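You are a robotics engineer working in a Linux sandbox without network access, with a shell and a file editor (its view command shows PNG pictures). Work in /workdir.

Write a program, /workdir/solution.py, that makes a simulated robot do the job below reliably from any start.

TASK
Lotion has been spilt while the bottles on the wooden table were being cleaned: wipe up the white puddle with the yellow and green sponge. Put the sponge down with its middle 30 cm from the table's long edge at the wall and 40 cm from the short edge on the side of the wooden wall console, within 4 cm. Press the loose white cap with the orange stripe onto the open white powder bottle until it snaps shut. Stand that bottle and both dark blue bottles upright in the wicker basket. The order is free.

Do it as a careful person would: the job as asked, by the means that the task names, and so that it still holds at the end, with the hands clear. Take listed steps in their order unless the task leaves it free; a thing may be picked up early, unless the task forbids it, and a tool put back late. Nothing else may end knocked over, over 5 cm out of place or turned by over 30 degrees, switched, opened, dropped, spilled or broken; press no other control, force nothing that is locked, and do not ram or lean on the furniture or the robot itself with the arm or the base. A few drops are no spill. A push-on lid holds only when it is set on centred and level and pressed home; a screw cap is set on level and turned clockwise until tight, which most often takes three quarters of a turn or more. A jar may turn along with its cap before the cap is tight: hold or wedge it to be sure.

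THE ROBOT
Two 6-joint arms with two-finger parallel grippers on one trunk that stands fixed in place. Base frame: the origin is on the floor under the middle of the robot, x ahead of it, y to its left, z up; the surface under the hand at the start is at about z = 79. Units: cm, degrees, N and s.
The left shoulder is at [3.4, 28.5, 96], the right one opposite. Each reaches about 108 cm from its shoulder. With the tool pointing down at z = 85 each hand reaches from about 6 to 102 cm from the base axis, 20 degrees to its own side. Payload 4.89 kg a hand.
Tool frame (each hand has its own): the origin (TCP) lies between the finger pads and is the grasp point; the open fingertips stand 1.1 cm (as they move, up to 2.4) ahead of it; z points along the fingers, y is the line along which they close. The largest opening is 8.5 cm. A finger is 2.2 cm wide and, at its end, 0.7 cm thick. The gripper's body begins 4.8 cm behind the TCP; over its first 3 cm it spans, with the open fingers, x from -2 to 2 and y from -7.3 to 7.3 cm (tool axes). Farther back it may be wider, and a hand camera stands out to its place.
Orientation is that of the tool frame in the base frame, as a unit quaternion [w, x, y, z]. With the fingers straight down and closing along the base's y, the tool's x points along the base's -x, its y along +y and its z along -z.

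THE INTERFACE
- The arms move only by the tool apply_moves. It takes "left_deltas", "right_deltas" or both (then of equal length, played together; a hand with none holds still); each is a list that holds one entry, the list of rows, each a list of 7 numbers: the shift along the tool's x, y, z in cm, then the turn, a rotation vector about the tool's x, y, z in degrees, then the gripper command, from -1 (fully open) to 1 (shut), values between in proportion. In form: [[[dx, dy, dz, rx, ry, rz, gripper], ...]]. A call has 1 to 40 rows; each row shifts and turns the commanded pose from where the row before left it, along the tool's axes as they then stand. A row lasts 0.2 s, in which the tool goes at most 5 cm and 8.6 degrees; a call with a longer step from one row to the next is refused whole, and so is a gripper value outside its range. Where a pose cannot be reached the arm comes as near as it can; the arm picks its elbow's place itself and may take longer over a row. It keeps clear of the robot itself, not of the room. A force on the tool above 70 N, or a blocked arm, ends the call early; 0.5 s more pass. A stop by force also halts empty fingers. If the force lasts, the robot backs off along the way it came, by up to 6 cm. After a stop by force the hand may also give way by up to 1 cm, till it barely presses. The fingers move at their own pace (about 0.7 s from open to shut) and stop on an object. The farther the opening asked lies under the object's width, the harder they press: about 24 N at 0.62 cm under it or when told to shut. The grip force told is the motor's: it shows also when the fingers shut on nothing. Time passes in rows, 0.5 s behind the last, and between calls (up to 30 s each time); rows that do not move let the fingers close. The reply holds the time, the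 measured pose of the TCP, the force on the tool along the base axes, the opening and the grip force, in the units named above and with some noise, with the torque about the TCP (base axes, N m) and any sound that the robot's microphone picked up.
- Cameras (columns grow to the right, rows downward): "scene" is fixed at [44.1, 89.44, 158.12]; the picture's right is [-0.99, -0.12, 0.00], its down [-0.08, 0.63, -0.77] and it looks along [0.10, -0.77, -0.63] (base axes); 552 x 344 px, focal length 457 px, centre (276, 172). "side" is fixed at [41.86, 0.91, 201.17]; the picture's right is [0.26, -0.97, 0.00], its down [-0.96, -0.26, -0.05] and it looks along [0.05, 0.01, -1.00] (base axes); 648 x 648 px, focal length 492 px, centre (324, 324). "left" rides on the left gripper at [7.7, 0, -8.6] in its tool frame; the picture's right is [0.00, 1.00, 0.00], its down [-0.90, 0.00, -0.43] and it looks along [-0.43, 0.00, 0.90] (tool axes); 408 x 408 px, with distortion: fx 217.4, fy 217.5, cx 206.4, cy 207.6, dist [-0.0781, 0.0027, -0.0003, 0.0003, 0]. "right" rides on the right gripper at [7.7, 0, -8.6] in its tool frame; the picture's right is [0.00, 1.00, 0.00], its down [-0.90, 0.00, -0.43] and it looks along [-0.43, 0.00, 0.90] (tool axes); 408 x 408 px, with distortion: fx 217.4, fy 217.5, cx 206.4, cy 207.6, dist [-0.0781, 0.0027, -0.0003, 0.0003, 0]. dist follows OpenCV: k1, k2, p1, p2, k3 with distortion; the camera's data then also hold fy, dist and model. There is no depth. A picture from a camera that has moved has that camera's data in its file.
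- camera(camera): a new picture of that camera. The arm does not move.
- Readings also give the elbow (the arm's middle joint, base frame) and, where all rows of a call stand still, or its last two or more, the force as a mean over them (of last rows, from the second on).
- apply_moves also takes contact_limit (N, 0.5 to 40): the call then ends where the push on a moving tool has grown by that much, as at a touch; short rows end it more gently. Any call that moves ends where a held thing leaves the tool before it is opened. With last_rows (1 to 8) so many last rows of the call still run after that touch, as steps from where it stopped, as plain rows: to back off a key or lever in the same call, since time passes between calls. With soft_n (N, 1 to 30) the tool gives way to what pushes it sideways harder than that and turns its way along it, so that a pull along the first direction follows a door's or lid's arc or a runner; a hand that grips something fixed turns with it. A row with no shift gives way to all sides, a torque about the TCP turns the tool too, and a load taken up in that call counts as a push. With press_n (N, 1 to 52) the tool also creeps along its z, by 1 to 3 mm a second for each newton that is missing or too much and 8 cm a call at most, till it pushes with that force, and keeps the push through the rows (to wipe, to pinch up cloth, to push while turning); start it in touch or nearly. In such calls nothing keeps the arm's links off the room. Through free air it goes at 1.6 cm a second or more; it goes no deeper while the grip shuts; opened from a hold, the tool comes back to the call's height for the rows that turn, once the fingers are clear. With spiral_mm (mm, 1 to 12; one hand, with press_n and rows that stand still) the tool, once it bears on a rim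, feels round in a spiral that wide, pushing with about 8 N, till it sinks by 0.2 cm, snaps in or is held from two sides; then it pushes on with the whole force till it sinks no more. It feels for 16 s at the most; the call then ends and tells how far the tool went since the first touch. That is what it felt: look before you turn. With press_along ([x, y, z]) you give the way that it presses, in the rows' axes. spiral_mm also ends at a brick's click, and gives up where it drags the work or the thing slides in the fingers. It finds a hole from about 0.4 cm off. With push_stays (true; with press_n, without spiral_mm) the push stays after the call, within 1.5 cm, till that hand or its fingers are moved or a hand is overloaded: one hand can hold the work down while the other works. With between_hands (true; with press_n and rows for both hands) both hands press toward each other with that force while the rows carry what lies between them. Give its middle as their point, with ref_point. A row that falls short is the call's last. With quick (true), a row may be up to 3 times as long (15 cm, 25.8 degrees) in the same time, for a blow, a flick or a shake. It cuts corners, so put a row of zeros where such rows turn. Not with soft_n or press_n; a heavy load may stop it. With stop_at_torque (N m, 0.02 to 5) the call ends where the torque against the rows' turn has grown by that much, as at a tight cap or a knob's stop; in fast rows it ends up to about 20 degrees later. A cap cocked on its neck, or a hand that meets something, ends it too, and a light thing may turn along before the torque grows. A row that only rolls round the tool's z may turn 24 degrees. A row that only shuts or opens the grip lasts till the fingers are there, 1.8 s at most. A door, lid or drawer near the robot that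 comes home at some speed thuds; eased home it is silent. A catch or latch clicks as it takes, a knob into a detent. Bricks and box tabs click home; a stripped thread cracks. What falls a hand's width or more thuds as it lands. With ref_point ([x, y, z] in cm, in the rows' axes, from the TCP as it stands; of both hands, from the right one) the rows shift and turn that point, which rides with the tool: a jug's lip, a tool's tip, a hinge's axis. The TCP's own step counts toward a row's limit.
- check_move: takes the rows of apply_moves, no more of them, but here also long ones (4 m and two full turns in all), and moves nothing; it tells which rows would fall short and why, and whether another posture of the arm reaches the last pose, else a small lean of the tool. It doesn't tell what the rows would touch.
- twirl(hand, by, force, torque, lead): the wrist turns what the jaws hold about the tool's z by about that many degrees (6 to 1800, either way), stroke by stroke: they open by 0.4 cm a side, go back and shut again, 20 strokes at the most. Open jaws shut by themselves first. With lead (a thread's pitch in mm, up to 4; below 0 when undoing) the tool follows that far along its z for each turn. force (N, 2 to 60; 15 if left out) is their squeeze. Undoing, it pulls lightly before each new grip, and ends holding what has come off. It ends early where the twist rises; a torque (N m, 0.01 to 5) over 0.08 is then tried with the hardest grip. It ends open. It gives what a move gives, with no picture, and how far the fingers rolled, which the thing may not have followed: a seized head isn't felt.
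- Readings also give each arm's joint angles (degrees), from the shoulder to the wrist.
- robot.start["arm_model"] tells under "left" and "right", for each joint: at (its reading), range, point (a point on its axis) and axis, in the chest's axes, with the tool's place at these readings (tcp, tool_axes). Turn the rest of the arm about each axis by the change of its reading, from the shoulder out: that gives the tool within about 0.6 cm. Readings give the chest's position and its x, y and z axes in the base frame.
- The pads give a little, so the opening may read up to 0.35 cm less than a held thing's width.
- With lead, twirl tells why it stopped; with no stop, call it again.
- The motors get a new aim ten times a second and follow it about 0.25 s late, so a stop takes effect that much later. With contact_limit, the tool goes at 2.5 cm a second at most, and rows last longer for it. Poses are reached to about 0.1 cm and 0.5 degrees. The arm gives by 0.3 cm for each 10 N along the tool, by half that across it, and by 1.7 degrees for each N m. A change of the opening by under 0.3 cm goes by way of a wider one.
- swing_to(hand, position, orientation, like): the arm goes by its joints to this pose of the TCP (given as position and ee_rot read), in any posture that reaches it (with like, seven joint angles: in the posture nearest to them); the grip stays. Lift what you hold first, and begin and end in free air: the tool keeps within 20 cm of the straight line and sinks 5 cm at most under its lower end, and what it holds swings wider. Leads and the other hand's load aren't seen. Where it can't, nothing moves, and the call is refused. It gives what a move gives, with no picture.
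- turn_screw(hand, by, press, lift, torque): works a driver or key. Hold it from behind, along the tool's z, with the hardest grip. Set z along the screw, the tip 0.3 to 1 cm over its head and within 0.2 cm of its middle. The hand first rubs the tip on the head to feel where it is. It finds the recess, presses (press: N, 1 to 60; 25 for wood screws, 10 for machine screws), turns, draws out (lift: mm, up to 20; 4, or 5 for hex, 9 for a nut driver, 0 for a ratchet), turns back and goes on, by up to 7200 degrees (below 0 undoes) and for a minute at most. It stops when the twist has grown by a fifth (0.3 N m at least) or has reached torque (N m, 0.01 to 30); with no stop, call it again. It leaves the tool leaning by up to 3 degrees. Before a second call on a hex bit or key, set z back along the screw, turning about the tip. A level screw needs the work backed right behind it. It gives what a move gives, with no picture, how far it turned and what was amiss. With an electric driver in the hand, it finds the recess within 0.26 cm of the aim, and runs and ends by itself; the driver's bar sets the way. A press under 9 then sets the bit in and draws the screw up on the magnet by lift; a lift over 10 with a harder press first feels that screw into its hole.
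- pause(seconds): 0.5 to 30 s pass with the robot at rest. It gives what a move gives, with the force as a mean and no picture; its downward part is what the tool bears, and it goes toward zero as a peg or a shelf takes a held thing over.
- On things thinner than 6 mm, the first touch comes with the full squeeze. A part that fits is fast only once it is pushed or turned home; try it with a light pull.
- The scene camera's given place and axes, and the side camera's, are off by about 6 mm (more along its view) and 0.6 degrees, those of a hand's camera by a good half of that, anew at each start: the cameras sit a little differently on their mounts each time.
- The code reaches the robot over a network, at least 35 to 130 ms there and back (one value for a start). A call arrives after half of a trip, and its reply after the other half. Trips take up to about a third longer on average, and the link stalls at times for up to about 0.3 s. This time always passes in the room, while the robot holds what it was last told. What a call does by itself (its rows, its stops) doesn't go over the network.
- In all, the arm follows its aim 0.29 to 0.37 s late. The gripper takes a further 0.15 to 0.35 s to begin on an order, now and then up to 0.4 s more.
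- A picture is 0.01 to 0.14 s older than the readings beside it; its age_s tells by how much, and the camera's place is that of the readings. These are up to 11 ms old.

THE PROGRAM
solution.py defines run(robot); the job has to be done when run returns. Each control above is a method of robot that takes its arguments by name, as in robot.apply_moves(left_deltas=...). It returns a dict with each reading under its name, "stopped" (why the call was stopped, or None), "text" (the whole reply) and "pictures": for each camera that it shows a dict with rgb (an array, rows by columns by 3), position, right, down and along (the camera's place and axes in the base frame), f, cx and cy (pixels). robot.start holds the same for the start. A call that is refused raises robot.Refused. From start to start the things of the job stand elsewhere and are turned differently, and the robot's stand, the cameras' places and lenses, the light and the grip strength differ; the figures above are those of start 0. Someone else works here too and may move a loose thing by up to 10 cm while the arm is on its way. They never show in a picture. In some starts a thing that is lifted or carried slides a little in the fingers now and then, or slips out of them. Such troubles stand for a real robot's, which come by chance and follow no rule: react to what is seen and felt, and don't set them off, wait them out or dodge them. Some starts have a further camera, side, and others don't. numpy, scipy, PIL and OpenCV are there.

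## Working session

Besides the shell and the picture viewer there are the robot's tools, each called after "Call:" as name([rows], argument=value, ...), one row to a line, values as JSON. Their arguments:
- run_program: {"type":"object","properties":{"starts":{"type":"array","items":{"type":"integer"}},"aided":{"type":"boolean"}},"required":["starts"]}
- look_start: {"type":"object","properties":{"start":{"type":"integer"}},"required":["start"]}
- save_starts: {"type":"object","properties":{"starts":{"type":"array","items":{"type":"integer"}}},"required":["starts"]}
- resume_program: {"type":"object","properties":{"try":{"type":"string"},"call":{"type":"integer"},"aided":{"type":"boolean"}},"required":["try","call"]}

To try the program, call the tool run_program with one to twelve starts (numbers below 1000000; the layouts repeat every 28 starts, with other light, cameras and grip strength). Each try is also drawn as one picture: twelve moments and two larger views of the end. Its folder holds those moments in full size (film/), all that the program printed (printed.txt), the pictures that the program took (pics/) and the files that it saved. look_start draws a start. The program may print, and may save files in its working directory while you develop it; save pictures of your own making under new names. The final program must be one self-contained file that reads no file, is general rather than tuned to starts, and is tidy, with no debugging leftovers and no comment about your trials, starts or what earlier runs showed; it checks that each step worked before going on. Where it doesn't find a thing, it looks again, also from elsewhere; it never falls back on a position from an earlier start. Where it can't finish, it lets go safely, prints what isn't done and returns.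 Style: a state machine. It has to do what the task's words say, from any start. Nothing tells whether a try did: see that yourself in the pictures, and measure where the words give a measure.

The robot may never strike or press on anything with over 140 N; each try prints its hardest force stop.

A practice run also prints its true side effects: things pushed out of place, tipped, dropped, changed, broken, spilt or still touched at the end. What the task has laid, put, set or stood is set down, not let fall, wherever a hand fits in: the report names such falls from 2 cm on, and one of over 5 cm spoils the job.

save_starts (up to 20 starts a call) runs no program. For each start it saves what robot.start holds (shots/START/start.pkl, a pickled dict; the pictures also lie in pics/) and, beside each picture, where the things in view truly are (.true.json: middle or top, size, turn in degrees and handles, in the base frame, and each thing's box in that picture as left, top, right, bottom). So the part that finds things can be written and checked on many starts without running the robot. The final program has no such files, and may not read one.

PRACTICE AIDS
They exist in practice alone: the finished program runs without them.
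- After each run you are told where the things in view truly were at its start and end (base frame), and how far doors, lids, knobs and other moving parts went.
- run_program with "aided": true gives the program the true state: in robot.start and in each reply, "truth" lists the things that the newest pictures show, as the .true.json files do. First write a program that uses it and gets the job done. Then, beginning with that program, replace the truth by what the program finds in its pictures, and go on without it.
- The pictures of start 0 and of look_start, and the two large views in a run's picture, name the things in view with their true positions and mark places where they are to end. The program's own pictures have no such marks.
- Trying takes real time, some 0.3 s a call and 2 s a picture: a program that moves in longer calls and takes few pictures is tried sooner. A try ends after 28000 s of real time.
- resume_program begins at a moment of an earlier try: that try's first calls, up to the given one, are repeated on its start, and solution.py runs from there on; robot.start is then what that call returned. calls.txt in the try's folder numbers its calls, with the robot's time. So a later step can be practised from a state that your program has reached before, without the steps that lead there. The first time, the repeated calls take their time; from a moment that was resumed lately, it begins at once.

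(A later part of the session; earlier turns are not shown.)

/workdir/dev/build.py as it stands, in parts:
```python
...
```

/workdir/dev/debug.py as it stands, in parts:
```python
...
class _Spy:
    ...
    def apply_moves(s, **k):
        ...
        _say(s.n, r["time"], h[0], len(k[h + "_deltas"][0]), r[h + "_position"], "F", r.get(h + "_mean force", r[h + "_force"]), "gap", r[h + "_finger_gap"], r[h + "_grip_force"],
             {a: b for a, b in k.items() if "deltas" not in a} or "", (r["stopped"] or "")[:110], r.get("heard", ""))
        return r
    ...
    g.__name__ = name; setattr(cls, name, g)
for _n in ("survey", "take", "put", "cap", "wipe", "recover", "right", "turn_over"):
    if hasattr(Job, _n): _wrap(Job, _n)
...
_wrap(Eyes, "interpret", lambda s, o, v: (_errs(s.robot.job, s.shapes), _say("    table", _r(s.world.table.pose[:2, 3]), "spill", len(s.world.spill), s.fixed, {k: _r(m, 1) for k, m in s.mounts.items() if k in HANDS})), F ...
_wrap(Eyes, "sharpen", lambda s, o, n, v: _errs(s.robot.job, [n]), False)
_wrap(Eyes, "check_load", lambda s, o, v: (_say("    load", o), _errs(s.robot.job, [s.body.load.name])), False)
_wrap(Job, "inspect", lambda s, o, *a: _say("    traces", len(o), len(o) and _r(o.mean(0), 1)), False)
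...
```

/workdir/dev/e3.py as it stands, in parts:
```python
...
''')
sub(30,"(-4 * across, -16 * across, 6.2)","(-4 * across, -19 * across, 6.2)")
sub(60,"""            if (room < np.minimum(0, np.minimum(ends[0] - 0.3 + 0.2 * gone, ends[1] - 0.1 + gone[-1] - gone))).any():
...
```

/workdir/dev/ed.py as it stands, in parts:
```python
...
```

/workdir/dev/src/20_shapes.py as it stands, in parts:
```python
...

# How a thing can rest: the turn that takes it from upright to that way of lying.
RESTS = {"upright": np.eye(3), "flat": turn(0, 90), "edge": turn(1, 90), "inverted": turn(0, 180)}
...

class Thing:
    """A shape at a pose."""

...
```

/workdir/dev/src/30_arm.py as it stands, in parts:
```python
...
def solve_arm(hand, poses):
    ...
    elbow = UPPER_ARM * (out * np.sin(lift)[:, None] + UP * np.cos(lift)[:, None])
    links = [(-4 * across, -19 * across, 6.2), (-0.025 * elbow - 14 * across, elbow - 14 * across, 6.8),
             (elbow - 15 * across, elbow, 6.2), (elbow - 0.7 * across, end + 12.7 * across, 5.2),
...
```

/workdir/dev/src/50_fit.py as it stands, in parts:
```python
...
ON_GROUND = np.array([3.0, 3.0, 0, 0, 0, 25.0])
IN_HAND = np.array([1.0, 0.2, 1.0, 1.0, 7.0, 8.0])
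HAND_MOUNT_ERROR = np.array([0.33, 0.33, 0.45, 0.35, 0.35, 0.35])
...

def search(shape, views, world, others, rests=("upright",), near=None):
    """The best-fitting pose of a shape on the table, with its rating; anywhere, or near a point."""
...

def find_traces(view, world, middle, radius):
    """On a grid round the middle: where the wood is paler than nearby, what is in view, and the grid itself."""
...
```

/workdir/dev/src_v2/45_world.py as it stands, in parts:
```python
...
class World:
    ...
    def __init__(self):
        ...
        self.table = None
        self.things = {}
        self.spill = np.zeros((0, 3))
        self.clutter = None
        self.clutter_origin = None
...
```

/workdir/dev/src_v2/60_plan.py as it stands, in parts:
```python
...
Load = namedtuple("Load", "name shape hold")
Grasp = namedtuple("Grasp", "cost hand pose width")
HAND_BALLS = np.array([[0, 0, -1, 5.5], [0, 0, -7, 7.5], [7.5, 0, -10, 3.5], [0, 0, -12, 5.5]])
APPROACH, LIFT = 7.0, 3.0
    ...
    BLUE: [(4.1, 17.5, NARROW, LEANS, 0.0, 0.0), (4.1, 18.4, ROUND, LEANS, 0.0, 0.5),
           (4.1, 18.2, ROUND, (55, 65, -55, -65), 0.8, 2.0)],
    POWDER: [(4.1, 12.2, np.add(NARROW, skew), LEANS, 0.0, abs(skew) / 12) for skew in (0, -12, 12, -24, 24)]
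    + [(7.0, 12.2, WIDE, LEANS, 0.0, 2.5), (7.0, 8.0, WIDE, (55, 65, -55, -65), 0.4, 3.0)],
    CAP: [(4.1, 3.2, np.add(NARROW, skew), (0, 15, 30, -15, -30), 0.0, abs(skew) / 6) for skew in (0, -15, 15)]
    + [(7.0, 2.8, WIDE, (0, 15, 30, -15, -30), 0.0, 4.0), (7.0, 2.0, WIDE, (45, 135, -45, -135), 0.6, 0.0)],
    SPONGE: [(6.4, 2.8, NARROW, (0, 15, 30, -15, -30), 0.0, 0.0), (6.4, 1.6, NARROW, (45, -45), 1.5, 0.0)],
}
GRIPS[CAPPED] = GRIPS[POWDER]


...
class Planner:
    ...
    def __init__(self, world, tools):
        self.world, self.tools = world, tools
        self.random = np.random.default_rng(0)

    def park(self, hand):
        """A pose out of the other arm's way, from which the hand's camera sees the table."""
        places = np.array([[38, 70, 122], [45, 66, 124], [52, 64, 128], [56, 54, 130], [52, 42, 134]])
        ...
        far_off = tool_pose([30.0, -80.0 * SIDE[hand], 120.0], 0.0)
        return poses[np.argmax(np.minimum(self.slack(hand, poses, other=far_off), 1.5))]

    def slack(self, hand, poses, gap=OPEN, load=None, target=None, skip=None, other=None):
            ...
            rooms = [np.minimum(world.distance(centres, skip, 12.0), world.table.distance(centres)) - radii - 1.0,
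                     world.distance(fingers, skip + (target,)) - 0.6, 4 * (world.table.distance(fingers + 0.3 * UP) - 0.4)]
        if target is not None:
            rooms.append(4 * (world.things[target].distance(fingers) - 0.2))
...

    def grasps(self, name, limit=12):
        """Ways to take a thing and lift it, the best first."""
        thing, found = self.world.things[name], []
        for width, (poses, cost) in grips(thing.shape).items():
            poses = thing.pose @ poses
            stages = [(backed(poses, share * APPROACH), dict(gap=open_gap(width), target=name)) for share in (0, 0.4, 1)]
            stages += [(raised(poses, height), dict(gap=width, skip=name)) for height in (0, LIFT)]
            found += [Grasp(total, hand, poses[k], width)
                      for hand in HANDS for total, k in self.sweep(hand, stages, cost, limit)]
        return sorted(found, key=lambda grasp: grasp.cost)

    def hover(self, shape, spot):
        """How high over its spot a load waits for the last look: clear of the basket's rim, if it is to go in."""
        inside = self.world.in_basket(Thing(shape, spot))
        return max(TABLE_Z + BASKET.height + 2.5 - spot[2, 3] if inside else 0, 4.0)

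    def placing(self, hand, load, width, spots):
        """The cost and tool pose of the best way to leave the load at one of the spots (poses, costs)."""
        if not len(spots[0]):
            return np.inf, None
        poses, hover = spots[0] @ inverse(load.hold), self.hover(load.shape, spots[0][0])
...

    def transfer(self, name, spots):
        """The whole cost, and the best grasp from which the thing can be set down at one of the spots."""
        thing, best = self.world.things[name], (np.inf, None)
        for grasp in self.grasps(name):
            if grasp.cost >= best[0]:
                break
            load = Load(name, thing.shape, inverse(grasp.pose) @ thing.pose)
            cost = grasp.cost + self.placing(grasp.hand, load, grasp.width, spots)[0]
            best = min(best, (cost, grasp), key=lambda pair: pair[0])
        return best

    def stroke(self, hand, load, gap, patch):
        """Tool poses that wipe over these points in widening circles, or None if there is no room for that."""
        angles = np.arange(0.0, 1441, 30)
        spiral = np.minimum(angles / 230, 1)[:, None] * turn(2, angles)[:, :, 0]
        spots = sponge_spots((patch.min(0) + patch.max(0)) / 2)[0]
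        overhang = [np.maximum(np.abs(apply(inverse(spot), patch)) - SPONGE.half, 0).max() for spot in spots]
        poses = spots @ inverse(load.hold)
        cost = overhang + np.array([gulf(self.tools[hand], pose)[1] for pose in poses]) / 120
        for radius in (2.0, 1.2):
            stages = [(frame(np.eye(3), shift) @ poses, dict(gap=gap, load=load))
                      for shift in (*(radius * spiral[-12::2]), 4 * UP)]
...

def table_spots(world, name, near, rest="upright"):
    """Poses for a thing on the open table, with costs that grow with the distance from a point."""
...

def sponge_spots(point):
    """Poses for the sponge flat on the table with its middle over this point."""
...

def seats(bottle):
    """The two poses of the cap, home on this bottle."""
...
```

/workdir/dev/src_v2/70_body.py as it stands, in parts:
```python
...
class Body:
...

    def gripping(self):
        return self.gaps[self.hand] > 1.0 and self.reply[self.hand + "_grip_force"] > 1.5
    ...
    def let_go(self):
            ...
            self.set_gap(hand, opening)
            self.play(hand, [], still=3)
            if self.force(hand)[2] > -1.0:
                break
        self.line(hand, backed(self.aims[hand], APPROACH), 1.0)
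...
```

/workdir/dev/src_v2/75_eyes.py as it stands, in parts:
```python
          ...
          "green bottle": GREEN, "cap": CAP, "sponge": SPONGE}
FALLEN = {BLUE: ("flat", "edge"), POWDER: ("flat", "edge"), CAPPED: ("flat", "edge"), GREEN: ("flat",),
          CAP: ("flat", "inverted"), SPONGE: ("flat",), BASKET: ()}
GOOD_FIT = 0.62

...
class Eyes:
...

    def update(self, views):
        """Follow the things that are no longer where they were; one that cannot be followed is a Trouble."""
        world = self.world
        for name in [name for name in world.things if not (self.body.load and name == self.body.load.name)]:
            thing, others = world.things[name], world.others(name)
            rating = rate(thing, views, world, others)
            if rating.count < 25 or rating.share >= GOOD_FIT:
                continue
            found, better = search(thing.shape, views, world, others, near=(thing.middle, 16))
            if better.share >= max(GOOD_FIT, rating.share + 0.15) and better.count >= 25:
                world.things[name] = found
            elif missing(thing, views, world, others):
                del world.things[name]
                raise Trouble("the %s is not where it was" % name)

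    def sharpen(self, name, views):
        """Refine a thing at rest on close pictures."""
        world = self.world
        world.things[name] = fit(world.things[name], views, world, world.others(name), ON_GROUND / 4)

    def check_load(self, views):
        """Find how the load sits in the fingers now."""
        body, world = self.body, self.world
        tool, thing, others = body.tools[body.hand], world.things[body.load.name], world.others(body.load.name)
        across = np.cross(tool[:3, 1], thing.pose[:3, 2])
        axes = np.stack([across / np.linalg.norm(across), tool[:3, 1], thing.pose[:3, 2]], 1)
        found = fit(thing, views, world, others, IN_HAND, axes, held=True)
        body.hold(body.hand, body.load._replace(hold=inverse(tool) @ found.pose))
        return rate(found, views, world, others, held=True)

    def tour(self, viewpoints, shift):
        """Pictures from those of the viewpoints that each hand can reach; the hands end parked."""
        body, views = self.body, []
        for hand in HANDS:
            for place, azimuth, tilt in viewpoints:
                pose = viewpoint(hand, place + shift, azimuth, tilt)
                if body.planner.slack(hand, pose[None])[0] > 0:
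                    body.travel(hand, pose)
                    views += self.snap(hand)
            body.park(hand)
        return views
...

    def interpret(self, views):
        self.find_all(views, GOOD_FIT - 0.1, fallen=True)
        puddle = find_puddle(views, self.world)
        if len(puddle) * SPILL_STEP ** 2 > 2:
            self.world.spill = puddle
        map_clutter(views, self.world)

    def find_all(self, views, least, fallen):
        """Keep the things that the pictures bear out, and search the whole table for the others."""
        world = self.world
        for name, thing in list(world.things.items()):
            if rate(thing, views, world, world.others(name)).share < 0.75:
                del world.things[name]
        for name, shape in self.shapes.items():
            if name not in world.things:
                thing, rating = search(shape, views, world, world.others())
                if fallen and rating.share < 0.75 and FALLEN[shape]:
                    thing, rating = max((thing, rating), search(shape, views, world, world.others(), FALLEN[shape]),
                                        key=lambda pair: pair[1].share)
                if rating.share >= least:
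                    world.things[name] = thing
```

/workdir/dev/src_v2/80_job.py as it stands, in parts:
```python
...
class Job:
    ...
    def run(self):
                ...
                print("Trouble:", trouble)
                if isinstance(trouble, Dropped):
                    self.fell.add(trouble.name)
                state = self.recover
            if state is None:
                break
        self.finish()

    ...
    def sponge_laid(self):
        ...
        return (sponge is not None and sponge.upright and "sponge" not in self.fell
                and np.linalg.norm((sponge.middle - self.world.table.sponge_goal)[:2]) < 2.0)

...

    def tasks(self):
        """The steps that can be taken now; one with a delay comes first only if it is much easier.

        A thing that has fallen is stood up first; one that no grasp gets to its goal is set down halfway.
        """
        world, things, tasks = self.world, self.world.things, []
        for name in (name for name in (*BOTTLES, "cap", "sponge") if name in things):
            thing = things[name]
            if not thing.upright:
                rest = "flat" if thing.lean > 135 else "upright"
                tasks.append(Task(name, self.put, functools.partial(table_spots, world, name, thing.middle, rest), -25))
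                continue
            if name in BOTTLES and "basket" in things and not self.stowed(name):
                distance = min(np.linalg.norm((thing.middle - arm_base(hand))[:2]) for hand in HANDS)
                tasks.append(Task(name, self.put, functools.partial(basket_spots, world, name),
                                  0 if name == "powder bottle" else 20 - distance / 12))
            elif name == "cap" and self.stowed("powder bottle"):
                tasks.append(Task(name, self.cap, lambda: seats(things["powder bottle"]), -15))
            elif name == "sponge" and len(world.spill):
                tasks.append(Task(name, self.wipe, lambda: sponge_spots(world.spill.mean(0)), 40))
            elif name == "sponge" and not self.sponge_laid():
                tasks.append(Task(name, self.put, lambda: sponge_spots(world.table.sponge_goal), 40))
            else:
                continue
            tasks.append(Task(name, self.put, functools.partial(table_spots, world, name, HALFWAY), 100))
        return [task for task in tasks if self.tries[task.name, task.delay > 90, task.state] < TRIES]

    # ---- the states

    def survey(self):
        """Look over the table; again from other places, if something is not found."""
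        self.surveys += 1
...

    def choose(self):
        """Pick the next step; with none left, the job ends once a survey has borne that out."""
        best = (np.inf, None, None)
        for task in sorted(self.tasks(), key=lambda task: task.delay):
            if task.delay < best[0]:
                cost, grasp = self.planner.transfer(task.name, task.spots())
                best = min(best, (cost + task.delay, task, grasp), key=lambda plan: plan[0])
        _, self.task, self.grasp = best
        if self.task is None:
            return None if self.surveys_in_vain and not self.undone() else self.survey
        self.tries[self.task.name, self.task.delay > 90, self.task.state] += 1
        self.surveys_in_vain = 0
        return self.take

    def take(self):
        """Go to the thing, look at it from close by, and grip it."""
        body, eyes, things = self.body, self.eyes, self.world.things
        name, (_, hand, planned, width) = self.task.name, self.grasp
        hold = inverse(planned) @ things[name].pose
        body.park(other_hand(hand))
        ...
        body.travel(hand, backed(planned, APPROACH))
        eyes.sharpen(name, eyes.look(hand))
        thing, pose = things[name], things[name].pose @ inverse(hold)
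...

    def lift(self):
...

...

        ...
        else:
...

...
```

View /workdir/dev/m1.png

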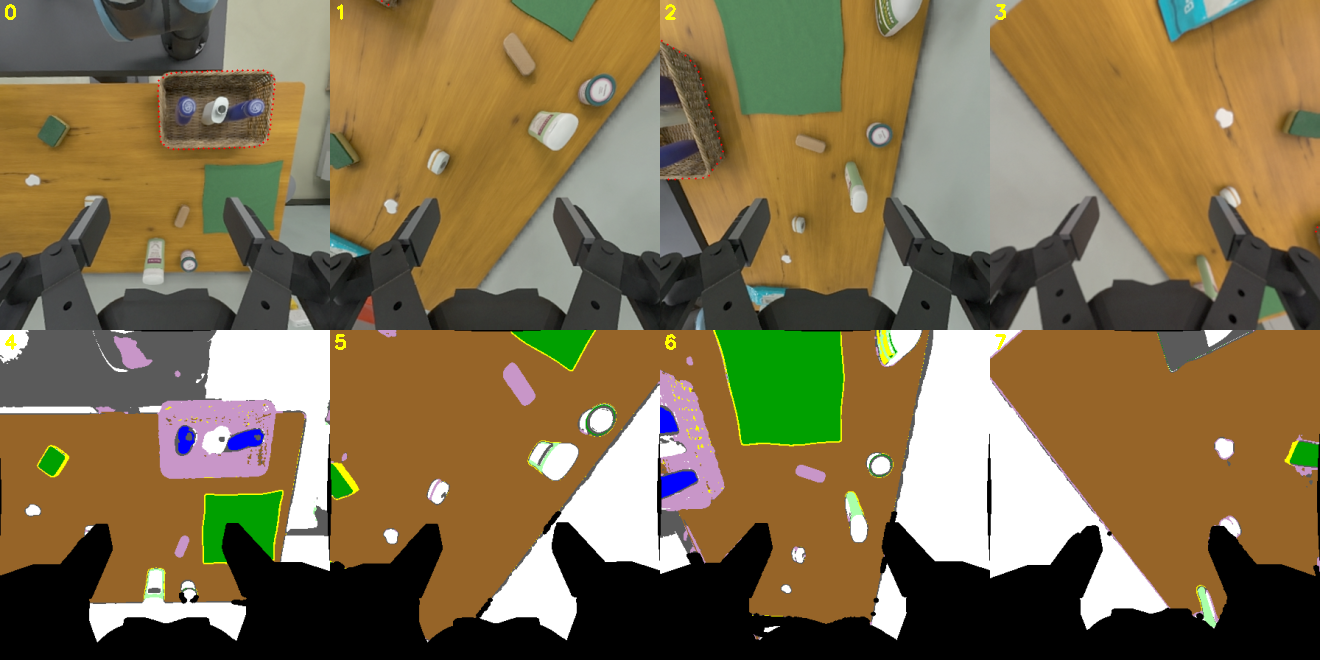

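```bash
cd /workdir/dev; cat > e6.py <<'E'
from ed import *
# ---- rests
between(20,"# How a thing can rest","class Thing:",'''# How a thing can rest: the axis about which it has tipped from upright, and how far.
UPRIGHT, FLAT, EDGE, INVERTED = (0, 0), (0, 90), (1, 90), (0, 180)
LEANING = tuple(itertools.product((0, 1), (20, 45, 70)))


def resting(shape, x, y, yaw, rest=UPRIGHT, ground=TABLE_Z):
    """Pose of a shape that rests on the ground with its middle over (x, y)."""
    rotation = turn(2, yaw) @ turn(*rest)
    middle = rotation[:, 2] * shape.half[2]
    return frame(rotation, [x - middle[0], y - middle[1], ground - (shape.corners @ rotation[2]).min()])


''')
sub(45,'''        self.things = {}
''','''        self.things = {}
        self.lost = set()
''')
sub(50,'''IN_HAND = ''','''PROPPED = np.array([3.0, 3.0, 2.0, 15.0, 15.0, 25.0])
IN_HAND = ''')
between(50,'def search(','def find_traces','''def likely_places(shape, views, world, others, rests, near):
    """Guesses (place, yaw, rest) at which the shape's colour fills its room, the most likely first."""
    corners = world.table.outline()
    low, high = corners.min(0) - 3, corners.max(0) + 3
    if near is not None:
        low, high = np.maximum(low, near - 16), np.minimum(high, near + 16)
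    top = max(apply(resting(shape, 0, 0, 0, rest), shape.corners)[:, 2].max() for rest in rests)
    grid = level_grid(low, high, 1.0, np.arange(TABLE_Z + 1, top + 2.5, 2.0))
    votes, voters = np.zeros(grid.shape[:3], np.float32), np.ones(grid.shape[:3], np.float32)
    for view in views:
        match = view.match(shape.colour, world.table)
        taken = view.silhouette([part for thing in others if thing.shape is not BASKET for part in thing.parts()], 2)
        vote = np.select([view.colours == WOOD, taken, match > 0, view.colours == WICKER], [-1, 0, 1, 0], 0.4 * match)
        vote = view.lookup(vote, grid)
        votes += vote
        voters += vote != 0
    evidence, guesses = votes / voters, []
    size = int(np.linalg.norm(shape.half)) + 3
    kernel_grid = level_grid((-size, -size), (size + 1, size + 1), 1.0, grid[:, 0, 0, 2])
    for rest in rests:
        for yaw in range(0, 360 if rest[1] % 180 else 180, 15):
            distance = shape.distance(Thing(shape, resting(shape, 0, 0, yaw, rest)).local(kernel_grid))
            inside, shell = distance < 0, (distance > 1) & (distance < 2.6)
            score = sum(cv2.filter2D(layer, -1, (core / inside.sum()).astype(np.float32))
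                        - cv2.filter2D(np.maximum(layer, 0), -1, (rim / shell.sum()).astype(np.float32))
                        for layer, core, rim in zip(evidence, inside, shell) if rim.any())
            for i, j in np.argwhere((score == ndimage.maximum_filter(score, 7)) & (score > 0.08)):
                guesses.append((score[i, j], grid[0, i, j], yaw, rest))
    return [guess[1:] for guess in sorted(guesses, key=lambda guess: -guess[0])]


def search(shape, views, world, others, rests=(UPRIGHT,), near=None):
    """The best-fitting pose of a shape, with its rating; anywhere on the table, or near a point."""
    best, tried = (None, Rating(0.0, 0)), []
    for point, yaw, rest in likely_places(shape, views, world, others, rests, near):
        if len(tried) >= 4 + 3 * len(rests) or best[1].share > 0.88:
            break
        period = 360 if rest[1] % 180 else 180
        if any(rest == r and np.linalg.norm(point - p) < 4 and abs(wrap(yaw - y, period)) < 50 for p, y, r in tried):
            continue
        tried.append((point, yaw, rest))
        pose = resting(shape, *point[:2], yaw, rest, TABLE_Z if shape is BASKET else world.ground(point))
        thing = fit(Thing(shape, pose), views, world, others, PROPPED if rest in LEANING else ON_GROUND)
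        if all(BASKET in (shape, other.shape) or other.distance(thing.middle[None])[0] > 0.5 for other in others):
            best = max(best, (thing, rate(thing, views, world, others)), key=lambda pair: pair[1].share)
    return best


def turn_over(cap, views, world, others):
    """The cap's outline is much the same whichever side is up, so its marks decide how it rests."""
    ways, ground = [], world.ground(cap.middle)
    for rest, change in ((UPRIGHT, 0), (INVERTED, 0), (FLAT, 0), (FLAT, 180)):
        way = fit(Thing(CAP, resting(CAP, *cap.middle[:2], cap.yaw + change, rest, ground)), views, world, others)
        rating = rate(way, views, world, others)
        ways.append((way, rating._replace(share=rating.share + marked(way, views, others))))
    return max(ways, key=lambda pair: pair[1].share)


''')
sub(60,'rest="upright"):','rest=UPRIGHT):')
sub(60,'''    + [(7.0, 2.8, WIDE, (0, 15, 30, -15, -30), 0.0, 4.0), (7.0, 2.0, WIDE, (45, 135, -45, -135), 0.6, 0.0)],''',
'''    + [(7.0, 2.8, WIDE, (0, 15, 30, -15, -30), 0.0, 4.0), (7.0, 2.0, WIDE, (45, 135, -45, -135), 0.8, 0.0),
       (4.1, 2.4, NARROW, (45, -45), 1.0, 0.0)],''')
sub(60,'''           (4.1, 18.2, ROUND, (55, 65, -55, -65), 0.8, 2.0)],''','''           (4.1, 18.2, ROUND, (55, 65, -55, -65), 0.8, 2.0), (7.7, 10.5, WIDE, (55, 65, -55, -65), 0.4, 5.0),
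           (4.4, 10.5, NARROW, (55, 65, -55, -65), 1.0, 5.0)],''')
sub(60,'''    + [(7.0, 12.2, WIDE, LEANS, 0.0, 2.5), (7.0, 8.0, WIDE, (55, 65, -55, -65), 0.4, 3.0)],''',
'''    + [(7.0, 12.2, WIDE, LEANS, 0.0, 2.5), (7.0, 8.0, WIDE, (55, 65, -55, -65), 0.4, 3.0),
       (4.1, 8.0, NARROW, (55, 65, -55, -65), 1.0, 4.0)],''')
sub(60,'''        self.random = np.random.default_rng(0)
''','''        self.random = np.random.default_rng(0)
        self.failures = []
''')
sub(60,'''                     world.distance(fingers, skip + (target,)) - 0.6, 4 * (world.table.distance(fingers + 0.3 * UP) - 0.4)]''',
'''                     world.distance(fingers, skip + (target,)) - 0.6,
                     4 * (world.table.distance(fingers + (1.0 if load else 0.3) * UP) - 0.4)]''')
between(60,'    def grasps(','    def hover(','''    def grasps(self, name, limit=12):
        """Ways to take a thing and lift it, the best first.

        A way costs more if the thing's weight would twist it in the fingers, or if one like it has failed.
        """
        thing, found = self.world.things[name], []
        for width, (poses, cost) in grips(thing.shape).items():
            poses = thing.pose @ poses
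            cost = cost + 0.8 * np.abs((np.cross(thing.middle - poses[:, :3, 3], UP) * poses[:, :3, 1]).sum(1))
            stages = [(backed(poses, share * APPROACH), dict(gap=open_gap(width), target=name))
                      for share in (0, 0.4, 1)]
            stages += [(raised(poses, height), dict(gap=width, skip=name)) for height in (0, LIFT)]
            for hand in HANDS:
                doubt = sum(1.5 + 4 * ((poses[:, :3, :3] * failed.pose[:3, :3]).sum((1, 2)) > 2.8)
                            for failed in self.failures if (failed.name, failed.hand) == (name, hand))
                found += [Grasp(total, name, hand, poses[k], width)
                          for total, k in self.sweep(hand, stages, cost + doubt, limit)]
        return sorted(found, key=lambda grasp: grasp.cost)

''')
sub(60,'"cost hand pose width"','"cost name hand pose width"')
sub(60,'TABLE_Z + BASKET.height + 2.5 - spot','TABLE_Z + BASKET.height + 3.5 - spot')
sub(60,'''    def transfer(''','''    def lookout(self, hand, load, gap, pose):
        """A pose over and beside the one for capping, from which the hand's camera sees past the cap."""
        poses = np.array([raised(pose, height) @ frame(np.eye(3), [-shift, 0, 0])
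                          for shift in (6, 4, 2, 0) for height in (5, 8, 11, 4)])
        return poses[np.argmax(np.minimum(self.slack(hand, poses, gap, load), 1.0))]

    def transfer(''')
between(60,'def sponge_spots','def seats','''def sponge_spots(point, leeway=0.0):
    """Poses for the sponge flat on the table with its middle over this point or, at a cost, that far from it."""
    places = [point] + [point + leeway * flat(angle) for angle in range(0, 360, 45) if leeway]
    poses = np.array([resting(SPONGE, *place[:2], yaw) for place in places for yaw in ROUND])
    return poses, 4 * np.linalg.norm((poses[:, :3, 3] - point)[:, :2], axis=1)


''')
# ---- body
sub(70,'''    def gripping(self):''','''    def laden(self, hand):
        """Whether a bottle's weight hangs on the hand."""
        self.play(hand, [], still=3)
        return self.force(hand)[2] < -1.0

    def gripping(self):''')
sub(70,'''            self.play(hand, [], still=3)
            if self.force(hand)[2] > -1.0:
''','''            if not self.laden(hand):
''')
# ---- eyes
between(75,'FALLEN = ','GOOD_FIT','''TIPPED = (FLAT, EDGE, *LEANING)
FALLEN = {BLUE: TIPPED, POWDER: TIPPED, CAPPED: TIPPED, GREEN: (FLAT,), CAP: (FLAT, EDGE), SPONGE: (FLAT,)}
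''')
between(75,'    def update(','    def sharpen','''    def update(self, views):
        """Follow the things that are no longer where they were; one that cannot be followed is a Trouble."""
        world, load = self.world, self.body.load
        for name in [name for name in world.things if name not in world.lost and not (load and name == load.name)]:
            thing, others = world.things[name], world.others(name)
            rating = rate(thing, views, world, others)
            if rating.count < 25 or rating.share >= GOOD_FIT:
                continue
            found, better = search(thing.shape, views, world, others, near=thing.middle) if thing.upright else (thing, rating)
            if better.share >= max(GOOD_FIT, rating.share + 0.15) and better.count >= 25:
                world.things[name] = found
            elif missing(thing, views, world, others):
                world.lost.add(name)
                raise Trouble("the %s is not where it was" % name)

''')
between(75,'    def sharpen','    def tour','''    def sharpen(self, name, views):
        """Refine a thing at rest on close pictures, and rate it there."""
        world, thing, others = self.world, self.world.things[name], self.world.others(name)
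        spread = ON_GROUND if abs(wrap(thing.lean, 90)) < 0.1 else PROPPED
        world.things[name] = fit(thing, views, world, others, spread / 4)
        return rate(world.things[name], views, world, others)

    def check_load(self, views):
        """Find how the load sits in the fingers now; it may have slid down, or swung round the pads."""
        body, world = self.body, self.world
        tool, thing, others = body.tools[body.hand], world.things[body.load.name], world.others(body.load.name)
        best = (-1.0, thing)
        for swing, drop in itertools.product((0, 20, -20, 40, -40, 60, -60), (0, 1.5, 3)):
            pose = raised(tool @ frame(turn(1, swing), 0) @ body.load.hold, -drop)
            across = np.cross(tool[:3, 1], pose[:3, 2])
            axes = np.stack([across / np.linalg.norm(across), tool[:3, 1], pose[:3, 2]], 1)
            found = fit(Thing(thing.shape, pose), views, world, others, IN_HAND, axes, held=True)
            merit = rate(found, views, world, others, held=True).share - 0.12 * bool(swing or drop)
            best = max(best, (merit, found), key=lambda pair: pair[0])
            if best[0] > 0.72:
                break
        body.hold(body.hand, body.load._replace(hold=inverse(tool) @ best[1].pose))
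        return best[0]

''')
sub(75,'''                if body.planner.slack(hand, pose[None])[0] > 0:
''','''                if body.planner.slack(hand, pose[None])[0] > 0 and body.planner.route(hand, pose) is not None:
''')
between(75,'    def interpret(',None,'''    def interpret(self, views):
        self.find_all(views, GOOD_FIT, fallen=True)
        self.check_cap(views)
        puddle = find_puddle(views, self.world)
        if len(puddle) * SPILL_STEP ** 2 > 2:
            self.world.spill = puddle
        map_clutter(views, self.world)

    def find_all(self, views, least, fallen):
        """Keep the things that the pictures bear out, and search the whole table for the others."""
        world = self.world
        world.lost.clear()
        for name, thing in list(world.things.items()):
            if rate(thing, views, world, world.others(name)).share < 0.8 or name == "cap":
                del world.things[name]
        for name, shape in self.shapes.items():
            if name not in world.things:
                found = search(shape, views, world, world.others())
                if fallen and found[1].share < 0.8 and shape in FALLEN:
                    lying = search(shape, views, world, world.others(), FALLEN[shape])
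                    found = lying if lying[1].share > found[1].share + 0.05 else found
                if fallen and shape is CAP and found[0] is not None and abs(found[0].pose[2, 0]) < 0.5:
                    found = turn_over(found[0], views, world, world.others())
                if found[1].share >= least:
                    world.things[name] = found[0]

    def check_cap(self, views):
        """See whether the cap is on the bottle; one that sits there without having snapped is still to be pressed."""
        world, name = self.world, "powder bottle"
        if name not in world.things:
            return
        pose, others = world.things[name].pose, world.others(name, "cap")
        bare, capped = (rate(Thing(shape, pose), views, world, others).share for shape in (POWDER, CAPPED))
        if self.shapes[name] is CAPPED and bare > capped + 0.04:
            self.shapes.update({name: POWDER, "cap": CAP})
            world.things[name] = Thing(POWDER, pose)
            self.find_all(views, GOOD_FIT, fallen=True)
        elif self.shapes[name] is POWDER and capped > bare + 0.04:
            world.things["cap"] = Thing(CAP, seats(world.things[name])[0][0])


''')
# ---- job
sub(80,'''                if isinstance(trouble, Dropped):
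                    self.fell.add(trouble.name)
''','''                if isinstance(trouble, Dropped):
                    self.fell.add(trouble.name)
                elif self.grasp:
                    self.planner.failures.append(self.grasp)
                self.grasp = None
''')
sub(80,'''sponge_goal)[:2]) < 2.0)''','''sponge_goal)[:2]) < 2.6)''')
sub(80,'''rest = "flat" if thing.lean > 135 else "upright"''','''rest = FLAT if thing.lean > 135 else UPRIGHT''')
sub(80,'sponge_spots(world.table.sponge_goal)','sponge_spots(world.table.sponge_goal, 2.0)',0)
sub(80,'''        name, (_, hand, planned, width) = self.task.name, self.grasp
''','''        _, name, hand, planned, width = self.grasp
''')
sub(80,'''        eyes.sharpen(name, eyes.look(hand))
        thing, pose = things''','''        if eyes.sharpen(name, eyes.look(hand)).share < 0.35:
            raise Trouble("the %s does not look as it should from close by" % name)
        thing, pose = things''')
between(80,'    def lift(','    def set_down','''    def lift(self, height=LIFT):
        body = self.body
        body.line(body.hand, raised(body.aims[body.hand], height), 0.75)

    def put(self):
        """Carry the load to one of the task's spots and set it down there."""
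        self.lift()
        if not self.world.things[self.task.name].upright:
            self.eyes.check_load(self.eyes.look(self.body.hand))
        self.set_down(self.task.spots)
        return self.choose

''')
between(80,'    def cap(','    def wipe(','''    def cap(self):
        """Put the cap on and press it home. It is on when it has snapped, or when a light pull lifts the bottle."""
        body, eyes, world = self.body, self.eyes, self.world
        hand, name = body.hand, "powder bottle"
        for attempt in range(4):
            self.lift(LIFT / 2)
            if body.laden(hand):
                body.line(hand, raised(body.aims[hand], -LIFT), 0.3, contact_limit=3.5)
                break
            if attempt == 3:
                raise Trouble("the cap does not snap on")
            self.lift(LIFT / 2)
            body.sounds.clear()
            self.seat_cap()
            body.play(hand, [], still=12, press_n=18 + 6 * attempt, press_along=(-body.tools[hand][2, :3]).tolist())
            if body.sounds[-1:] == ["snap"]:
                break
        body.let_go()
        del world.things["cap"], eyes.shapes["cap"]
        eyes.shapes[name] = CAPPED
        world.things[name] = Thing(CAPPED, world.things[name].pose)
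        return self.choose

    def seat_cap(self):
        """Line the cap up with the bottle's neck and feel it on."""
        body, eyes, world = self.body, self.eyes, self.world
        hand, name = body.hand, "powder bottle"
        for _ in range(3):
            pose = self.planner.placing(hand, body.load, body.gaps[hand], self.task.spots())[1]
            if pose is None:
                raise Trouble("the cap cannot be brought onto the bottle")
            body.travel(hand, self.planner.lookout(hand, body.load, body.gaps[hand], pose))
            before = world.things[name]
            views = eyes.look(hand)
            eyes.check_load(views)
            eyes.sharpen(name, views)
            if max(gulf(before.pose, world.things[name].pose) / [1.0, 12]) < 1:
                break
        seat = min(self.task.spots()[0], key=lambda spot: gulf(spot, world.things["cap"].pose)[1])
        body.travel(hand, raised(seat @ inverse(body.load.hold), 3.0))
        for offset in [np.zeros(3)] + [0.3 * flat(angle) for angle in range(0, 360, 60)]:
            pose = shifted(seat @ inverse(body.load.hold), offset)
            body.line(hand, raised(pose, 2.4))
            body.settle(hand, raised(pose, 2.4), 0.08)
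            if not body.line(hand, raised(body.aims[hand], -4.0), 0.25, contact_limit=5):
                body.line(hand, raised(pose, 3.0))
                raise Trouble("the cap did not meet the bottle")
            if body.tools[hand][2, 3] - pose[2, 3] < 1.1 or "snap" in body.sounds:
                return
        body.line(hand, raised(pose, 3.0))
        raise Trouble("the cap does not go over the neck")

''')
sub(80,'body, hand, radius = self.body, self.body.hand, 18','body, hand, radius = self.body, self.body.hand, 15')
sub(80,'< radius - 5].mean()','< radius - 3].mean()')
E
python e6.py; sed -i 's/self.sharpen/self.sharpen/; s/_wrap(Eyes, "sharpen", lambda s, o, n, v: _errs(s.robot.job, \[n\]), False)/_wrap(Eyes, "sharpen", lambda s, o, n, v: (_say("    close", _r(o)), _errs(s.robot.job, [n])), False)/; s/_say("    load", o)/_say("    load", _r(o))/; s/(r\["stopped"\] or "")\[:110\]/(r["stopped"] or "")[:80]/' debug.py
python - <<'E'
import re
s=open('t_plan.py').read()
s=s.replace("r2=P.route(g.hand,raised(p,P.hover(th.shape,spot)),g.width,load,start=raised(g.pose,LIFT))","hv=P.lookout(g.hand,load,g.width,p) if t.state==J.cap else raised(p,P.hover(th.shape,spot)); r2=P.route(g.hand,hv,g.width,load,start=raised(g.pose,LIFT))\n        if t.state==J.cap and P.route(g.hand,raised(p,3),g.width,load,start=hv) is None: out+=' NOSEAT'")
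open('t_plan.py','w').write(s)
E
python build.py; (python t_plan.py $(seq 0 13) > o1.txt 2>&1 & python t_plan.py $(seq 14 27) > o2.txt 2>&1; wait); cat o1.txt o2.txt
```

```text
1884 lines
0  po l c0.3+0.1 t15 w4; ca l c0.1+0.0 t-0 w4; bl l c0.9+0.3 t30 w4; ot l c1.0+0.4 t30 w4; sp r c0.9+0.0 t-0 w6;  5
1  po l c2.5+0.1 t15 w4; ca l c0.1+0.1 t-0 w4; ot r c0.2+0.7 t15 w4; bl r c1.2+0.8 t45 w4; sp r c0.5+0.0 t-0 w6;  5
2  po l c0.2+0.2 t-0 w4; ca l c0.2+0.1 t-0 w4; bl l c0.1+0.5 t-0 w4; ot r c0.1+0.6 t15 w4; sp r c0.3+0.0 t-0 w6;  5
3  po l c0.1+0.9 t15 w4; ca l c0.1+0.1 t-0 w4; bl l c0.6+0.5 t15 w4; ot r c0.8+2.5 t30 w4; sp r c0.2+0.0 t-0 w6;  4
4  po r c0.5+0.5 t30 w4; ca l c6.1+0.2 t15 w4; bl l c1.5+0.4 t55 w4; ot r c0.1+0.8 t15 w4; sp r c0.2+0.0 t-0 w6;  4
5  po l c3.0+0.2 t30 w7; ca l c0.1+0.0 t-0 w4; ot r c0.1+0.7 t15 w4; bl l c0.0+0.3 t-0 w4; sp r c0.0+0.0 t-0 w6;  3
6  po r c3.2+1.1 t30 w7; ca l c0.1+0.1 t-0 w4; ot l c0.2+0.5 t15 w4; bl l c0.9+0.4 t15 w4; sp r c0.0+0.0 t-0 w6;  4
7  po l c0.1+0.1 t-0 w4; ca l c0.1+0.1 t-0 w4; bl l c0.3+0.4 t15 w4; ot r c0.8+0.7 t30 w4; sp r c0.2+0.0 t-0 w6;  4
8  po l c0.2+0.1 t-0 w4; ca l c0.1+0.1 t-0 w4; bl l c0.2+0.5 t15 w4; ot r c0.1+1.5 t15 w4; sp r c0.1+0.0 t-0 w6;  4
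9  po r c4.8+0.6 t-40 w4; ca l c0.1+0.0 t-0 w4; bl r c0.1+0.6 t15 w4; ot r c0.1+1.4 t-0 w4; sp r c0.3+0.0 t-0 w6;  3
10  po l c0.1+0.0 t-0 w4; ca l c0.1+0.0 t-0 w4; bl l c0.7+0.3 t15 w4; ot r c0.1+1.0 t-0 w4; sp r c0.9+0.0 t-0 w6;  4
11  po l c0.2+0.0 t15 w4; ca l c0.1+0.0 t-0 w4; ot r c0.1+0.5 t15 w4; bl l c0.0+0.3 t-0 w4; sp r c0.8+0.0 t-0 w6;  2
12  po r c0.1+0.1 t15 w4; ca l c2.4+0.1 t15 w4; ot r c0.8+0.5 t30 w4; bl l c0.1+0.3 t-0 w4; sp r c0.9+0.2 t-0 w6;  3
13  po l c0.1+0.1 t-0 w4; ca l c0.1+0.0 t-0 w4; bl l c1.2+0.5 t30 w4; ot l c1.4+0.7 t30 w4; sp r c0.0+0.0 t-0 w6;  6
14  po l c1.0+0.0 t30 w4; ca l c0.3+0.0 t-0 w4; bl l c0.3+0.3 t30 w4; ot r c0.2+0.3 t-0 w4; sp r c0.6+0.0 t-0 w6;  2
15  po l c0.5+0.1 t15 w4; ca l c2.6+0.1 t-0 w4; bl l c0.1+0.4 t15 w4; ot r c1.0+2.1 t30 w4; sp r c0.0+0.0 t-0 w6;  3
16  po l c0.0+0.1 t-0 w4; ca l c0.1+0.1 t-0 w4; bl l c1.2+0.5 t45 w4; ot l c1.1+0.3 t30 w4; sp r c0.1+0.0 t-0 w6;  5
17  po l c0.1+0.0 t-0 w4; ca l c0.1+0.0 t-0 w4; ot r c0.8+0.6 t45 w4; bl l c0.9+0.8 t30 w4; sp r c0.0+0.0 t-0 w6;  4
18  po l c0.1+0.0 t-0 w4; ca l c6.9+0.1 t15 w7; bl l c0.1+0.3 t15 w4; ot l c0.4+0.3 t15 w4; sp r c0.1+0.0 t-0 w6;  4
19  po l c0.9+0.2 t30 w4; ca l c4.1+0.2 t15 w4; ot l c0.1+0.5 t15 w4; bl r c1.4+1.7 t45 w4; sp r c0.4+0.0 t-0 w6;  4
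20  po r c0.4+0.9 t15 w4; ca l c0.1+0.0 t-0 w4; bl l c0.8+0.4 t30 w4; ot r c0.7+1.5 t15 w4; sp r c0.2+0.0 t-0 w6;  5
21  po l c0.0+0.1 t-0 w4; ca l c4.4+0.0 t-0 w4; bl l c0.2+0.4 t15 w4; ot l c0.6+0.5 t30 w4; sp r c0.0+0.0 t-0 w6;  4
22  po l c0.0+0.1 t-0 w4; ca l c2.5+0.1 t-0 w4; bl l c0.1+0.4 t-0 w4; ot r c0.1+1.5 t15 w4; sp r c0.2+0.0 t-0 w6;  4
23  po l c0.7+1.3 t45 w4; ot l c0.7+0.6 t15 w4; bl r c1.1+9.5 t45 w4; sp r c0.1+0.0 t-0 w6; ca* l c0.1+0.1 t-0 w4; ca* l c0.0+0.1 t-0 w4; ca* l c0.0+0.1 t-0 w4; ca* l c0.0+0.1 t-0 w4; ca* l c0.0+0.1 t-0 w4; ca* l c0.0+0.1 t-0 w4; ['capping the powder bottle'] 17
24  po r c0.0+0.3 t-0 w4; ca l c0.1+0.1 t-0 w4; bl r c0.0+0.3 t-0 w4; ot r c0.0+0.9 t-0 w4; sp r c0.2+0.0 t-0 w6;  4
25  po l c2.4+0.3 t30 w4; ca l c0.1+0.1 t-0 w4; bl l c0.8+0.3 t30 w4; ot r c0.1+1.2 t15 w4; sp r c1.0+0.0 t-0 w6;  5
26  ot l c1.3+0.1 t45 w4; bl l c0.6+0.3 t-0 w4; po l c8.0+1.2 t-40 w7; ca l c0.1+2.1 t-0 w4; sp r c0.1+0.0 t-0 w6;  4
27  po r c0.1+0.6 t15 w4; ca l c0.1+0.1 t-0 w4 NOROUTE[True, False, True]; bl l c0.7+0.5 t45 w4 NOROUTE[True, False, True]; ot r c0.1+0.8 t-0 w4; sp r c0.3+0.0 t-0 w6;  20
```

```bash
cd /workdir/dev; cat > t_x.py <<'E'
from t_plan import *
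W=world(27); J=job(W); P=J.planner
print({n:(t.middle.round(0).tolist(),round(t.yaw)) for n,t in W.things.items()})
places = np.array([[38, 70, 122], [45, 66, 124], [52, 64, 128], [56, 54, 130], [52, 42, 134]])
poses = tool_pose(places, np.full(len(places), -40.0), 10.0)
print(P.slack('left',poses).round(1), solve_arm('left',poses)[0][:,:2].round().tolist())
for s in range(28):
    L,tab=layout(s); print(s,[ (round(x),round(y),round(yaw)) for k,x,y,yaw in L if k=='basket'],end='; ')
E
python t_x.py
```

```text
{'sponge': ([30.0, -12.0, 81.0], -38), 'powder bottle': ([86.0, -12.0, 86.0], -28), 'basket': ([38.0, 16.0, 84.0], -176), 'blue bottle': ([102.0, 10.0, 89.0], 170), 'other blue bottle': ([87.0, -37.0, 89.0], -135), 'green bottle': ([92.0, 20.0, 88.0], -90), 'cap': ([72.0, 2.0, 81.0], -90)}
[ 2.7  0.5 -0.5 -0.1  2.2] [[-65.0, -11.0], [-54.0, -7.0], [-46.0, 1.0], [-33.0, 1.0], [-22.0, -5.0]]
0 [(48, 22, 133)]; 1 [(46, 12, -8)]; 2 [(40, 12, -25)]; 3 [(35, 34, 101)]; 4 [(47, 10, -168)]; 5 [(46, 17, -117)]; 6 [(47, 31, 12)]; 7 [(40, 17, 135)]; 8 [(41, 32, -156)]; 9 [(34, 16, 85)]; 10 [(38, 12, -85)]; 11 [(45, 15, 106)]; 12 [(35, 0, 95)]; 13 [(38, 30, -96)]; 14 [(47, 9, 88)]; 15 [(44, 32, 165)]; 16 [(46, 22, 32)]; 17 [(36, 19, -76)]; 18 [(48, 23, 60)]; 19 [(51, 39, 9)]; 20 [(42, 26, -87)]; 21 [(48, 27, -154)]; 22 [(42, 32, 157)]; 23 [(29, 48, 90)]; 24 [(36, 10, -57)]; 25 [(45, 29, -141)]; 26 [(50, 33, 14)]; 27 [(38, 16, -176)]; 
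```

```bash
cd /workdir/dev; for s in 108 111 114 115 116 117 119 121 122 123; do echo $s; python t_mv.py $s basket | head -3; done; cat > e6.py <<'E'
from ed import *
sub(30,'(-4 * across, -19 * across, 6.2)','(-4 * across, -16 * across, 6.2)')
sub(60,'''GRIPS[CAPPED] = GRIPS[POWDER]
''','''GRIPS[CAPPED] = GRIPS[POWDER] + [(4.1, 13.0, NARROW, LEANS, 0.0, 1.0)]
''')
between(60,'    def transfer(','    def stroke(','''    def transfer(self, name, spots):
        """The best way to bring a thing to one of the spots: its whole cost, the grasp and the spot."""
        thing, best = self.world.things[name], Plan(np.inf, None, None)
        for grasp in self.grasps(name):
            if grasp.cost >= best.cost:
                break
            load = Load(name, thing.shape, inverse(grasp.pose) @ thing.pose)
            cost, pose = self.placing(grasp.hand, load, grasp.width, spots)
            if grasp.cost + cost < best.cost:
                best = Plan(grasp.cost + cost, grasp, pose @ load.hold)
        return best

    def can_cap(self, spot):
        """Whether the cap could be put on if the powder bottle stood at this spot."""
        things, name = self.world.things, "powder bottle"
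        standing, things[name] = things[name], Thing(POWDER, spot)
        plan = self.transfer("cap", seats(things[name]))
        things[name] = standing
        return plan.grasp is not None

''')
sub(60,'''HAND_BALLS = ''','''Plan = namedtuple("Plan", "cost grasp spot")
HAND_BALLS = ''')
sub(60,'''        return poses[np.argmax(np.minimum(self.slack(hand, poses, other=far_off), 1.5))]''',
'''        room = np.minimum.accumulate(self.slack(hand, poses, other=far_off))
        return poses[np.flatnonzero(room >= min(room[0], 1.0))[-1]]''')
sub(60,'[[38, 70, 122], [45, 66, 124], [52, 64, 128], [56, 54, 130], [52, 42, 134]]','[[52, 42, 134], [56, 54, 130], [52, 64, 128], [45, 66, 124], [38, 70, 122]]')
sub(60,'''"""A pose out of the other arm's way, from which the hand's camera sees the table."""''','''"""A pose as far out of the other arm's way as the arm can swing, with the table in the camera's view."""''')
between(80,'    def tasks(','    # ---- the states','''    def tasks(self):
        """The steps that can be taken now; one with a delay comes first only if it is much easier.

        A thing that has fallen is stood up first; one that no grasp gets to its goal is set down halfway.
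        """
        world, things, tasks = self.world, self.world.things, []
        bottle = things.get("powder bottle")
        for name in (name for name in (*BOTTLES, "cap", "sponge") if name in things):
            thing = things[name]
            if not thing.upright:
                rest = FLAT if thing.lean > 135 else UPRIGHT
                tasks.append(Task(name, self.put, functools.partial(table_spots, world, name, thing.middle, rest), -25))
                continue
            if name in BOTTLES and "basket" in things and not self.stowed(name):
                distance = min(np.linalg.norm((thing.middle - arm_base(hand))[:2]) for hand in HANDS)
                tasks.append(Task(name, self.put, functools.partial(basket_spots, world, name),
                                  0 if thing is bottle else 20 - distance / 12))
            elif name == "cap" and bottle and bottle.upright:
                tasks.append(Task(name, self.cap, lambda: seats(things["powder bottle"]),
                                  -15 if self.stowed("powder bottle") else 10))
            elif name == "sponge" and len(world.spill):
                tasks.append(Task(name, self.wipe, lambda: sponge_spots(world.spill.mean(0)), 40))
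            elif name == "sponge" and not self.sponge_laid():
                tasks.append(Task(name, self.put, lambda: sponge_spots(world.table.sponge_goal, 2.0), 40))
            elif not (thing is bottle and "cap" in things):
                continue
            tasks.append(Task(name, self.relay, functools.partial(table_spots, world, name, HALFWAY),
                              100 + 10 * self.tries[name, self.relay]))
        return [task for task in tasks if self.tries[task.name, task.state] < (3 if task.state == self.relay else TRIES)]

''')
between(80,'    def choose(','    def take(','''    def choose(self):
        """Pick the next step; with none left, the job ends once a survey has borne that out."""
        world, best = self.world, (np.inf, None, None)
        for task in sorted(self.tasks(), key=lambda task: task.delay):
            if task.delay < best[0]:
                cost, grasp, spot = self.planner.transfer(task.name, task.spots())
                if grasp and task.name == "powder bottle" and "cap" in world.things and task.delay >= 0:
                    cost += 0 if not world.things["cap"].upright or self.planner.can_cap(spot) else 200
                best = min(best, (cost + task.delay, task, grasp), key=lambda plan: plan[0])
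        _, self.task, self.grasp = best
        if self.task is None:
            return None if self.surveys_in_vain and not self.undone() else self.survey
        self.tries[self.task.name, self.task.state] += 1
        self.surveys_in_vain = 0
        return self.take

''')
sub(80,'''    def set_down(self, spots):''','''    def relay(self):
        """Set the load down in the middle of the table, where both hands reach it."""
        return self.put()

    def set_down(self, spots):''')
E
python e6.py; python t_plan.py 23 27 3 26
```

```text
108
['wicker basket']
111
['wicker basket']
114
['wicker basket']
115
['wicker basket']
116
['wicker basket']
117
['wicker basket']
119
['wicker basket']
121
['wicker basket']
122
['wicker basket']
123
['wicker basket']
23  ca l c0.4+0.0 t-0 w4; po l c0.7+1.3 t45 w4; ot l c0.7+0.6 t15 w4; bl r c1.1+12.5 t45 w4; sp r c0.1+0.0 t-0 w6;  16
27  po r c0.1+0.6 t15 w4; ca l c0.1+0.1 t-0 w4; bl l c0.7+0.5 t45 w4; ot r c0.1+0.8 t-0 w4; sp r c0.3+0.0 t-0 w6;  4
3  po l c0.1+0.9 t15 w4; ca l c0.1+0.1 t-0 w4; bl l c0.6+0.5 t15 w4; ot r c0.8+2.5 t30 w4; sp r c0.2+0.0 t-0 w6;  4
26  ca l c2.5+0.2 t15 w4; ot l c1.3+0.1 t45 w4; bl l c0.6+0.3 t-0 w4; po l c8.0+1.2 t-40 w7; sp r c0.1+0.0 t-0 w6;  4
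```

```bash
cd /workdir/dev; cat > h_drop.py <<'E'

def HOOK(job):
    b = job.body; R = b.robot
    rng = np.random.default_rng(int(abs(R.start["pictures"]["scene"]["position"][0]) * 1000))
    names = list(rng.choice(["powder bottle", "cap", "blue bottle", "other blue bottle", "sponge"], 2, replace=False, p=[.25, .3, .2, .15, .1]))
    if rng.random() < 0.5:
        job.eyes.fixed.remove("side"); print("no side")
    travel = b.travel
    def dropping(hand, goal, within=0.7):
        if b.load and b.load.name in names:
            names.remove(b.load.name); f = min(rng.uniform(0.15, 1.25), 1)
            poses = b.planner.route(hand, goal, b.gaps[hand], b.load, b.aims[hand]); n = max(int(f * len(poses)), 2)
            b.play(hand, poses[:max(n - 3, 1)]); print("drop", b.load.name, round(f, 2), _r(job.world.things[b.load.name].middle, 0))
            b.openings[hand] = OPEN; b.play(hand, poses[max(n - 3, 1):n + 2], still=2)
        return travel(hand, goal, within)
    b.travel = dropping
    job.run()
E
sed -i 's/"recover", "right", "turn_over"/"recover", "seat_cap"/' debug.py; python build.py h_drop.py
cat > lg.py <<'E'
"short log: python lg.py START [from]"
import sys,glob,re
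for s in sys.argv[1:]:
    d=sorted(glob.glob(f'/workdir/runs/*_start{s}'))[-1]; print('####',d[-12:]); insurvey=False
    for i,l in enumerate(open(d+'/log.txt').read().splitlines(),1):
        if l.startswith('=='): insurvey='survey' in l
        m=re.search(r'lean ([\d.]+) err (\[.*\]) yaw (\S+) truetilt (\S+)',l)
        odd=(m and (abs(float(m[1])-float(m[4].replace('None','0')))>8 or max(map(abs,eval(m[2])))>1.0 or (insurvey and float(m[1])>1))) or 'MISSING' in l
        low=re.match(r'    (close \[|load )([-\d.]+)',l)
        if l.startswith(('!!','   plan','== survey')) or odd or (low and float(low[2])<0.6) or re.search('70 N|thud|pop|blocked',l) or ('traces' in l and 'traces 0' not in l): print(i,l[:170])
E
```

```text
1921 lines
```

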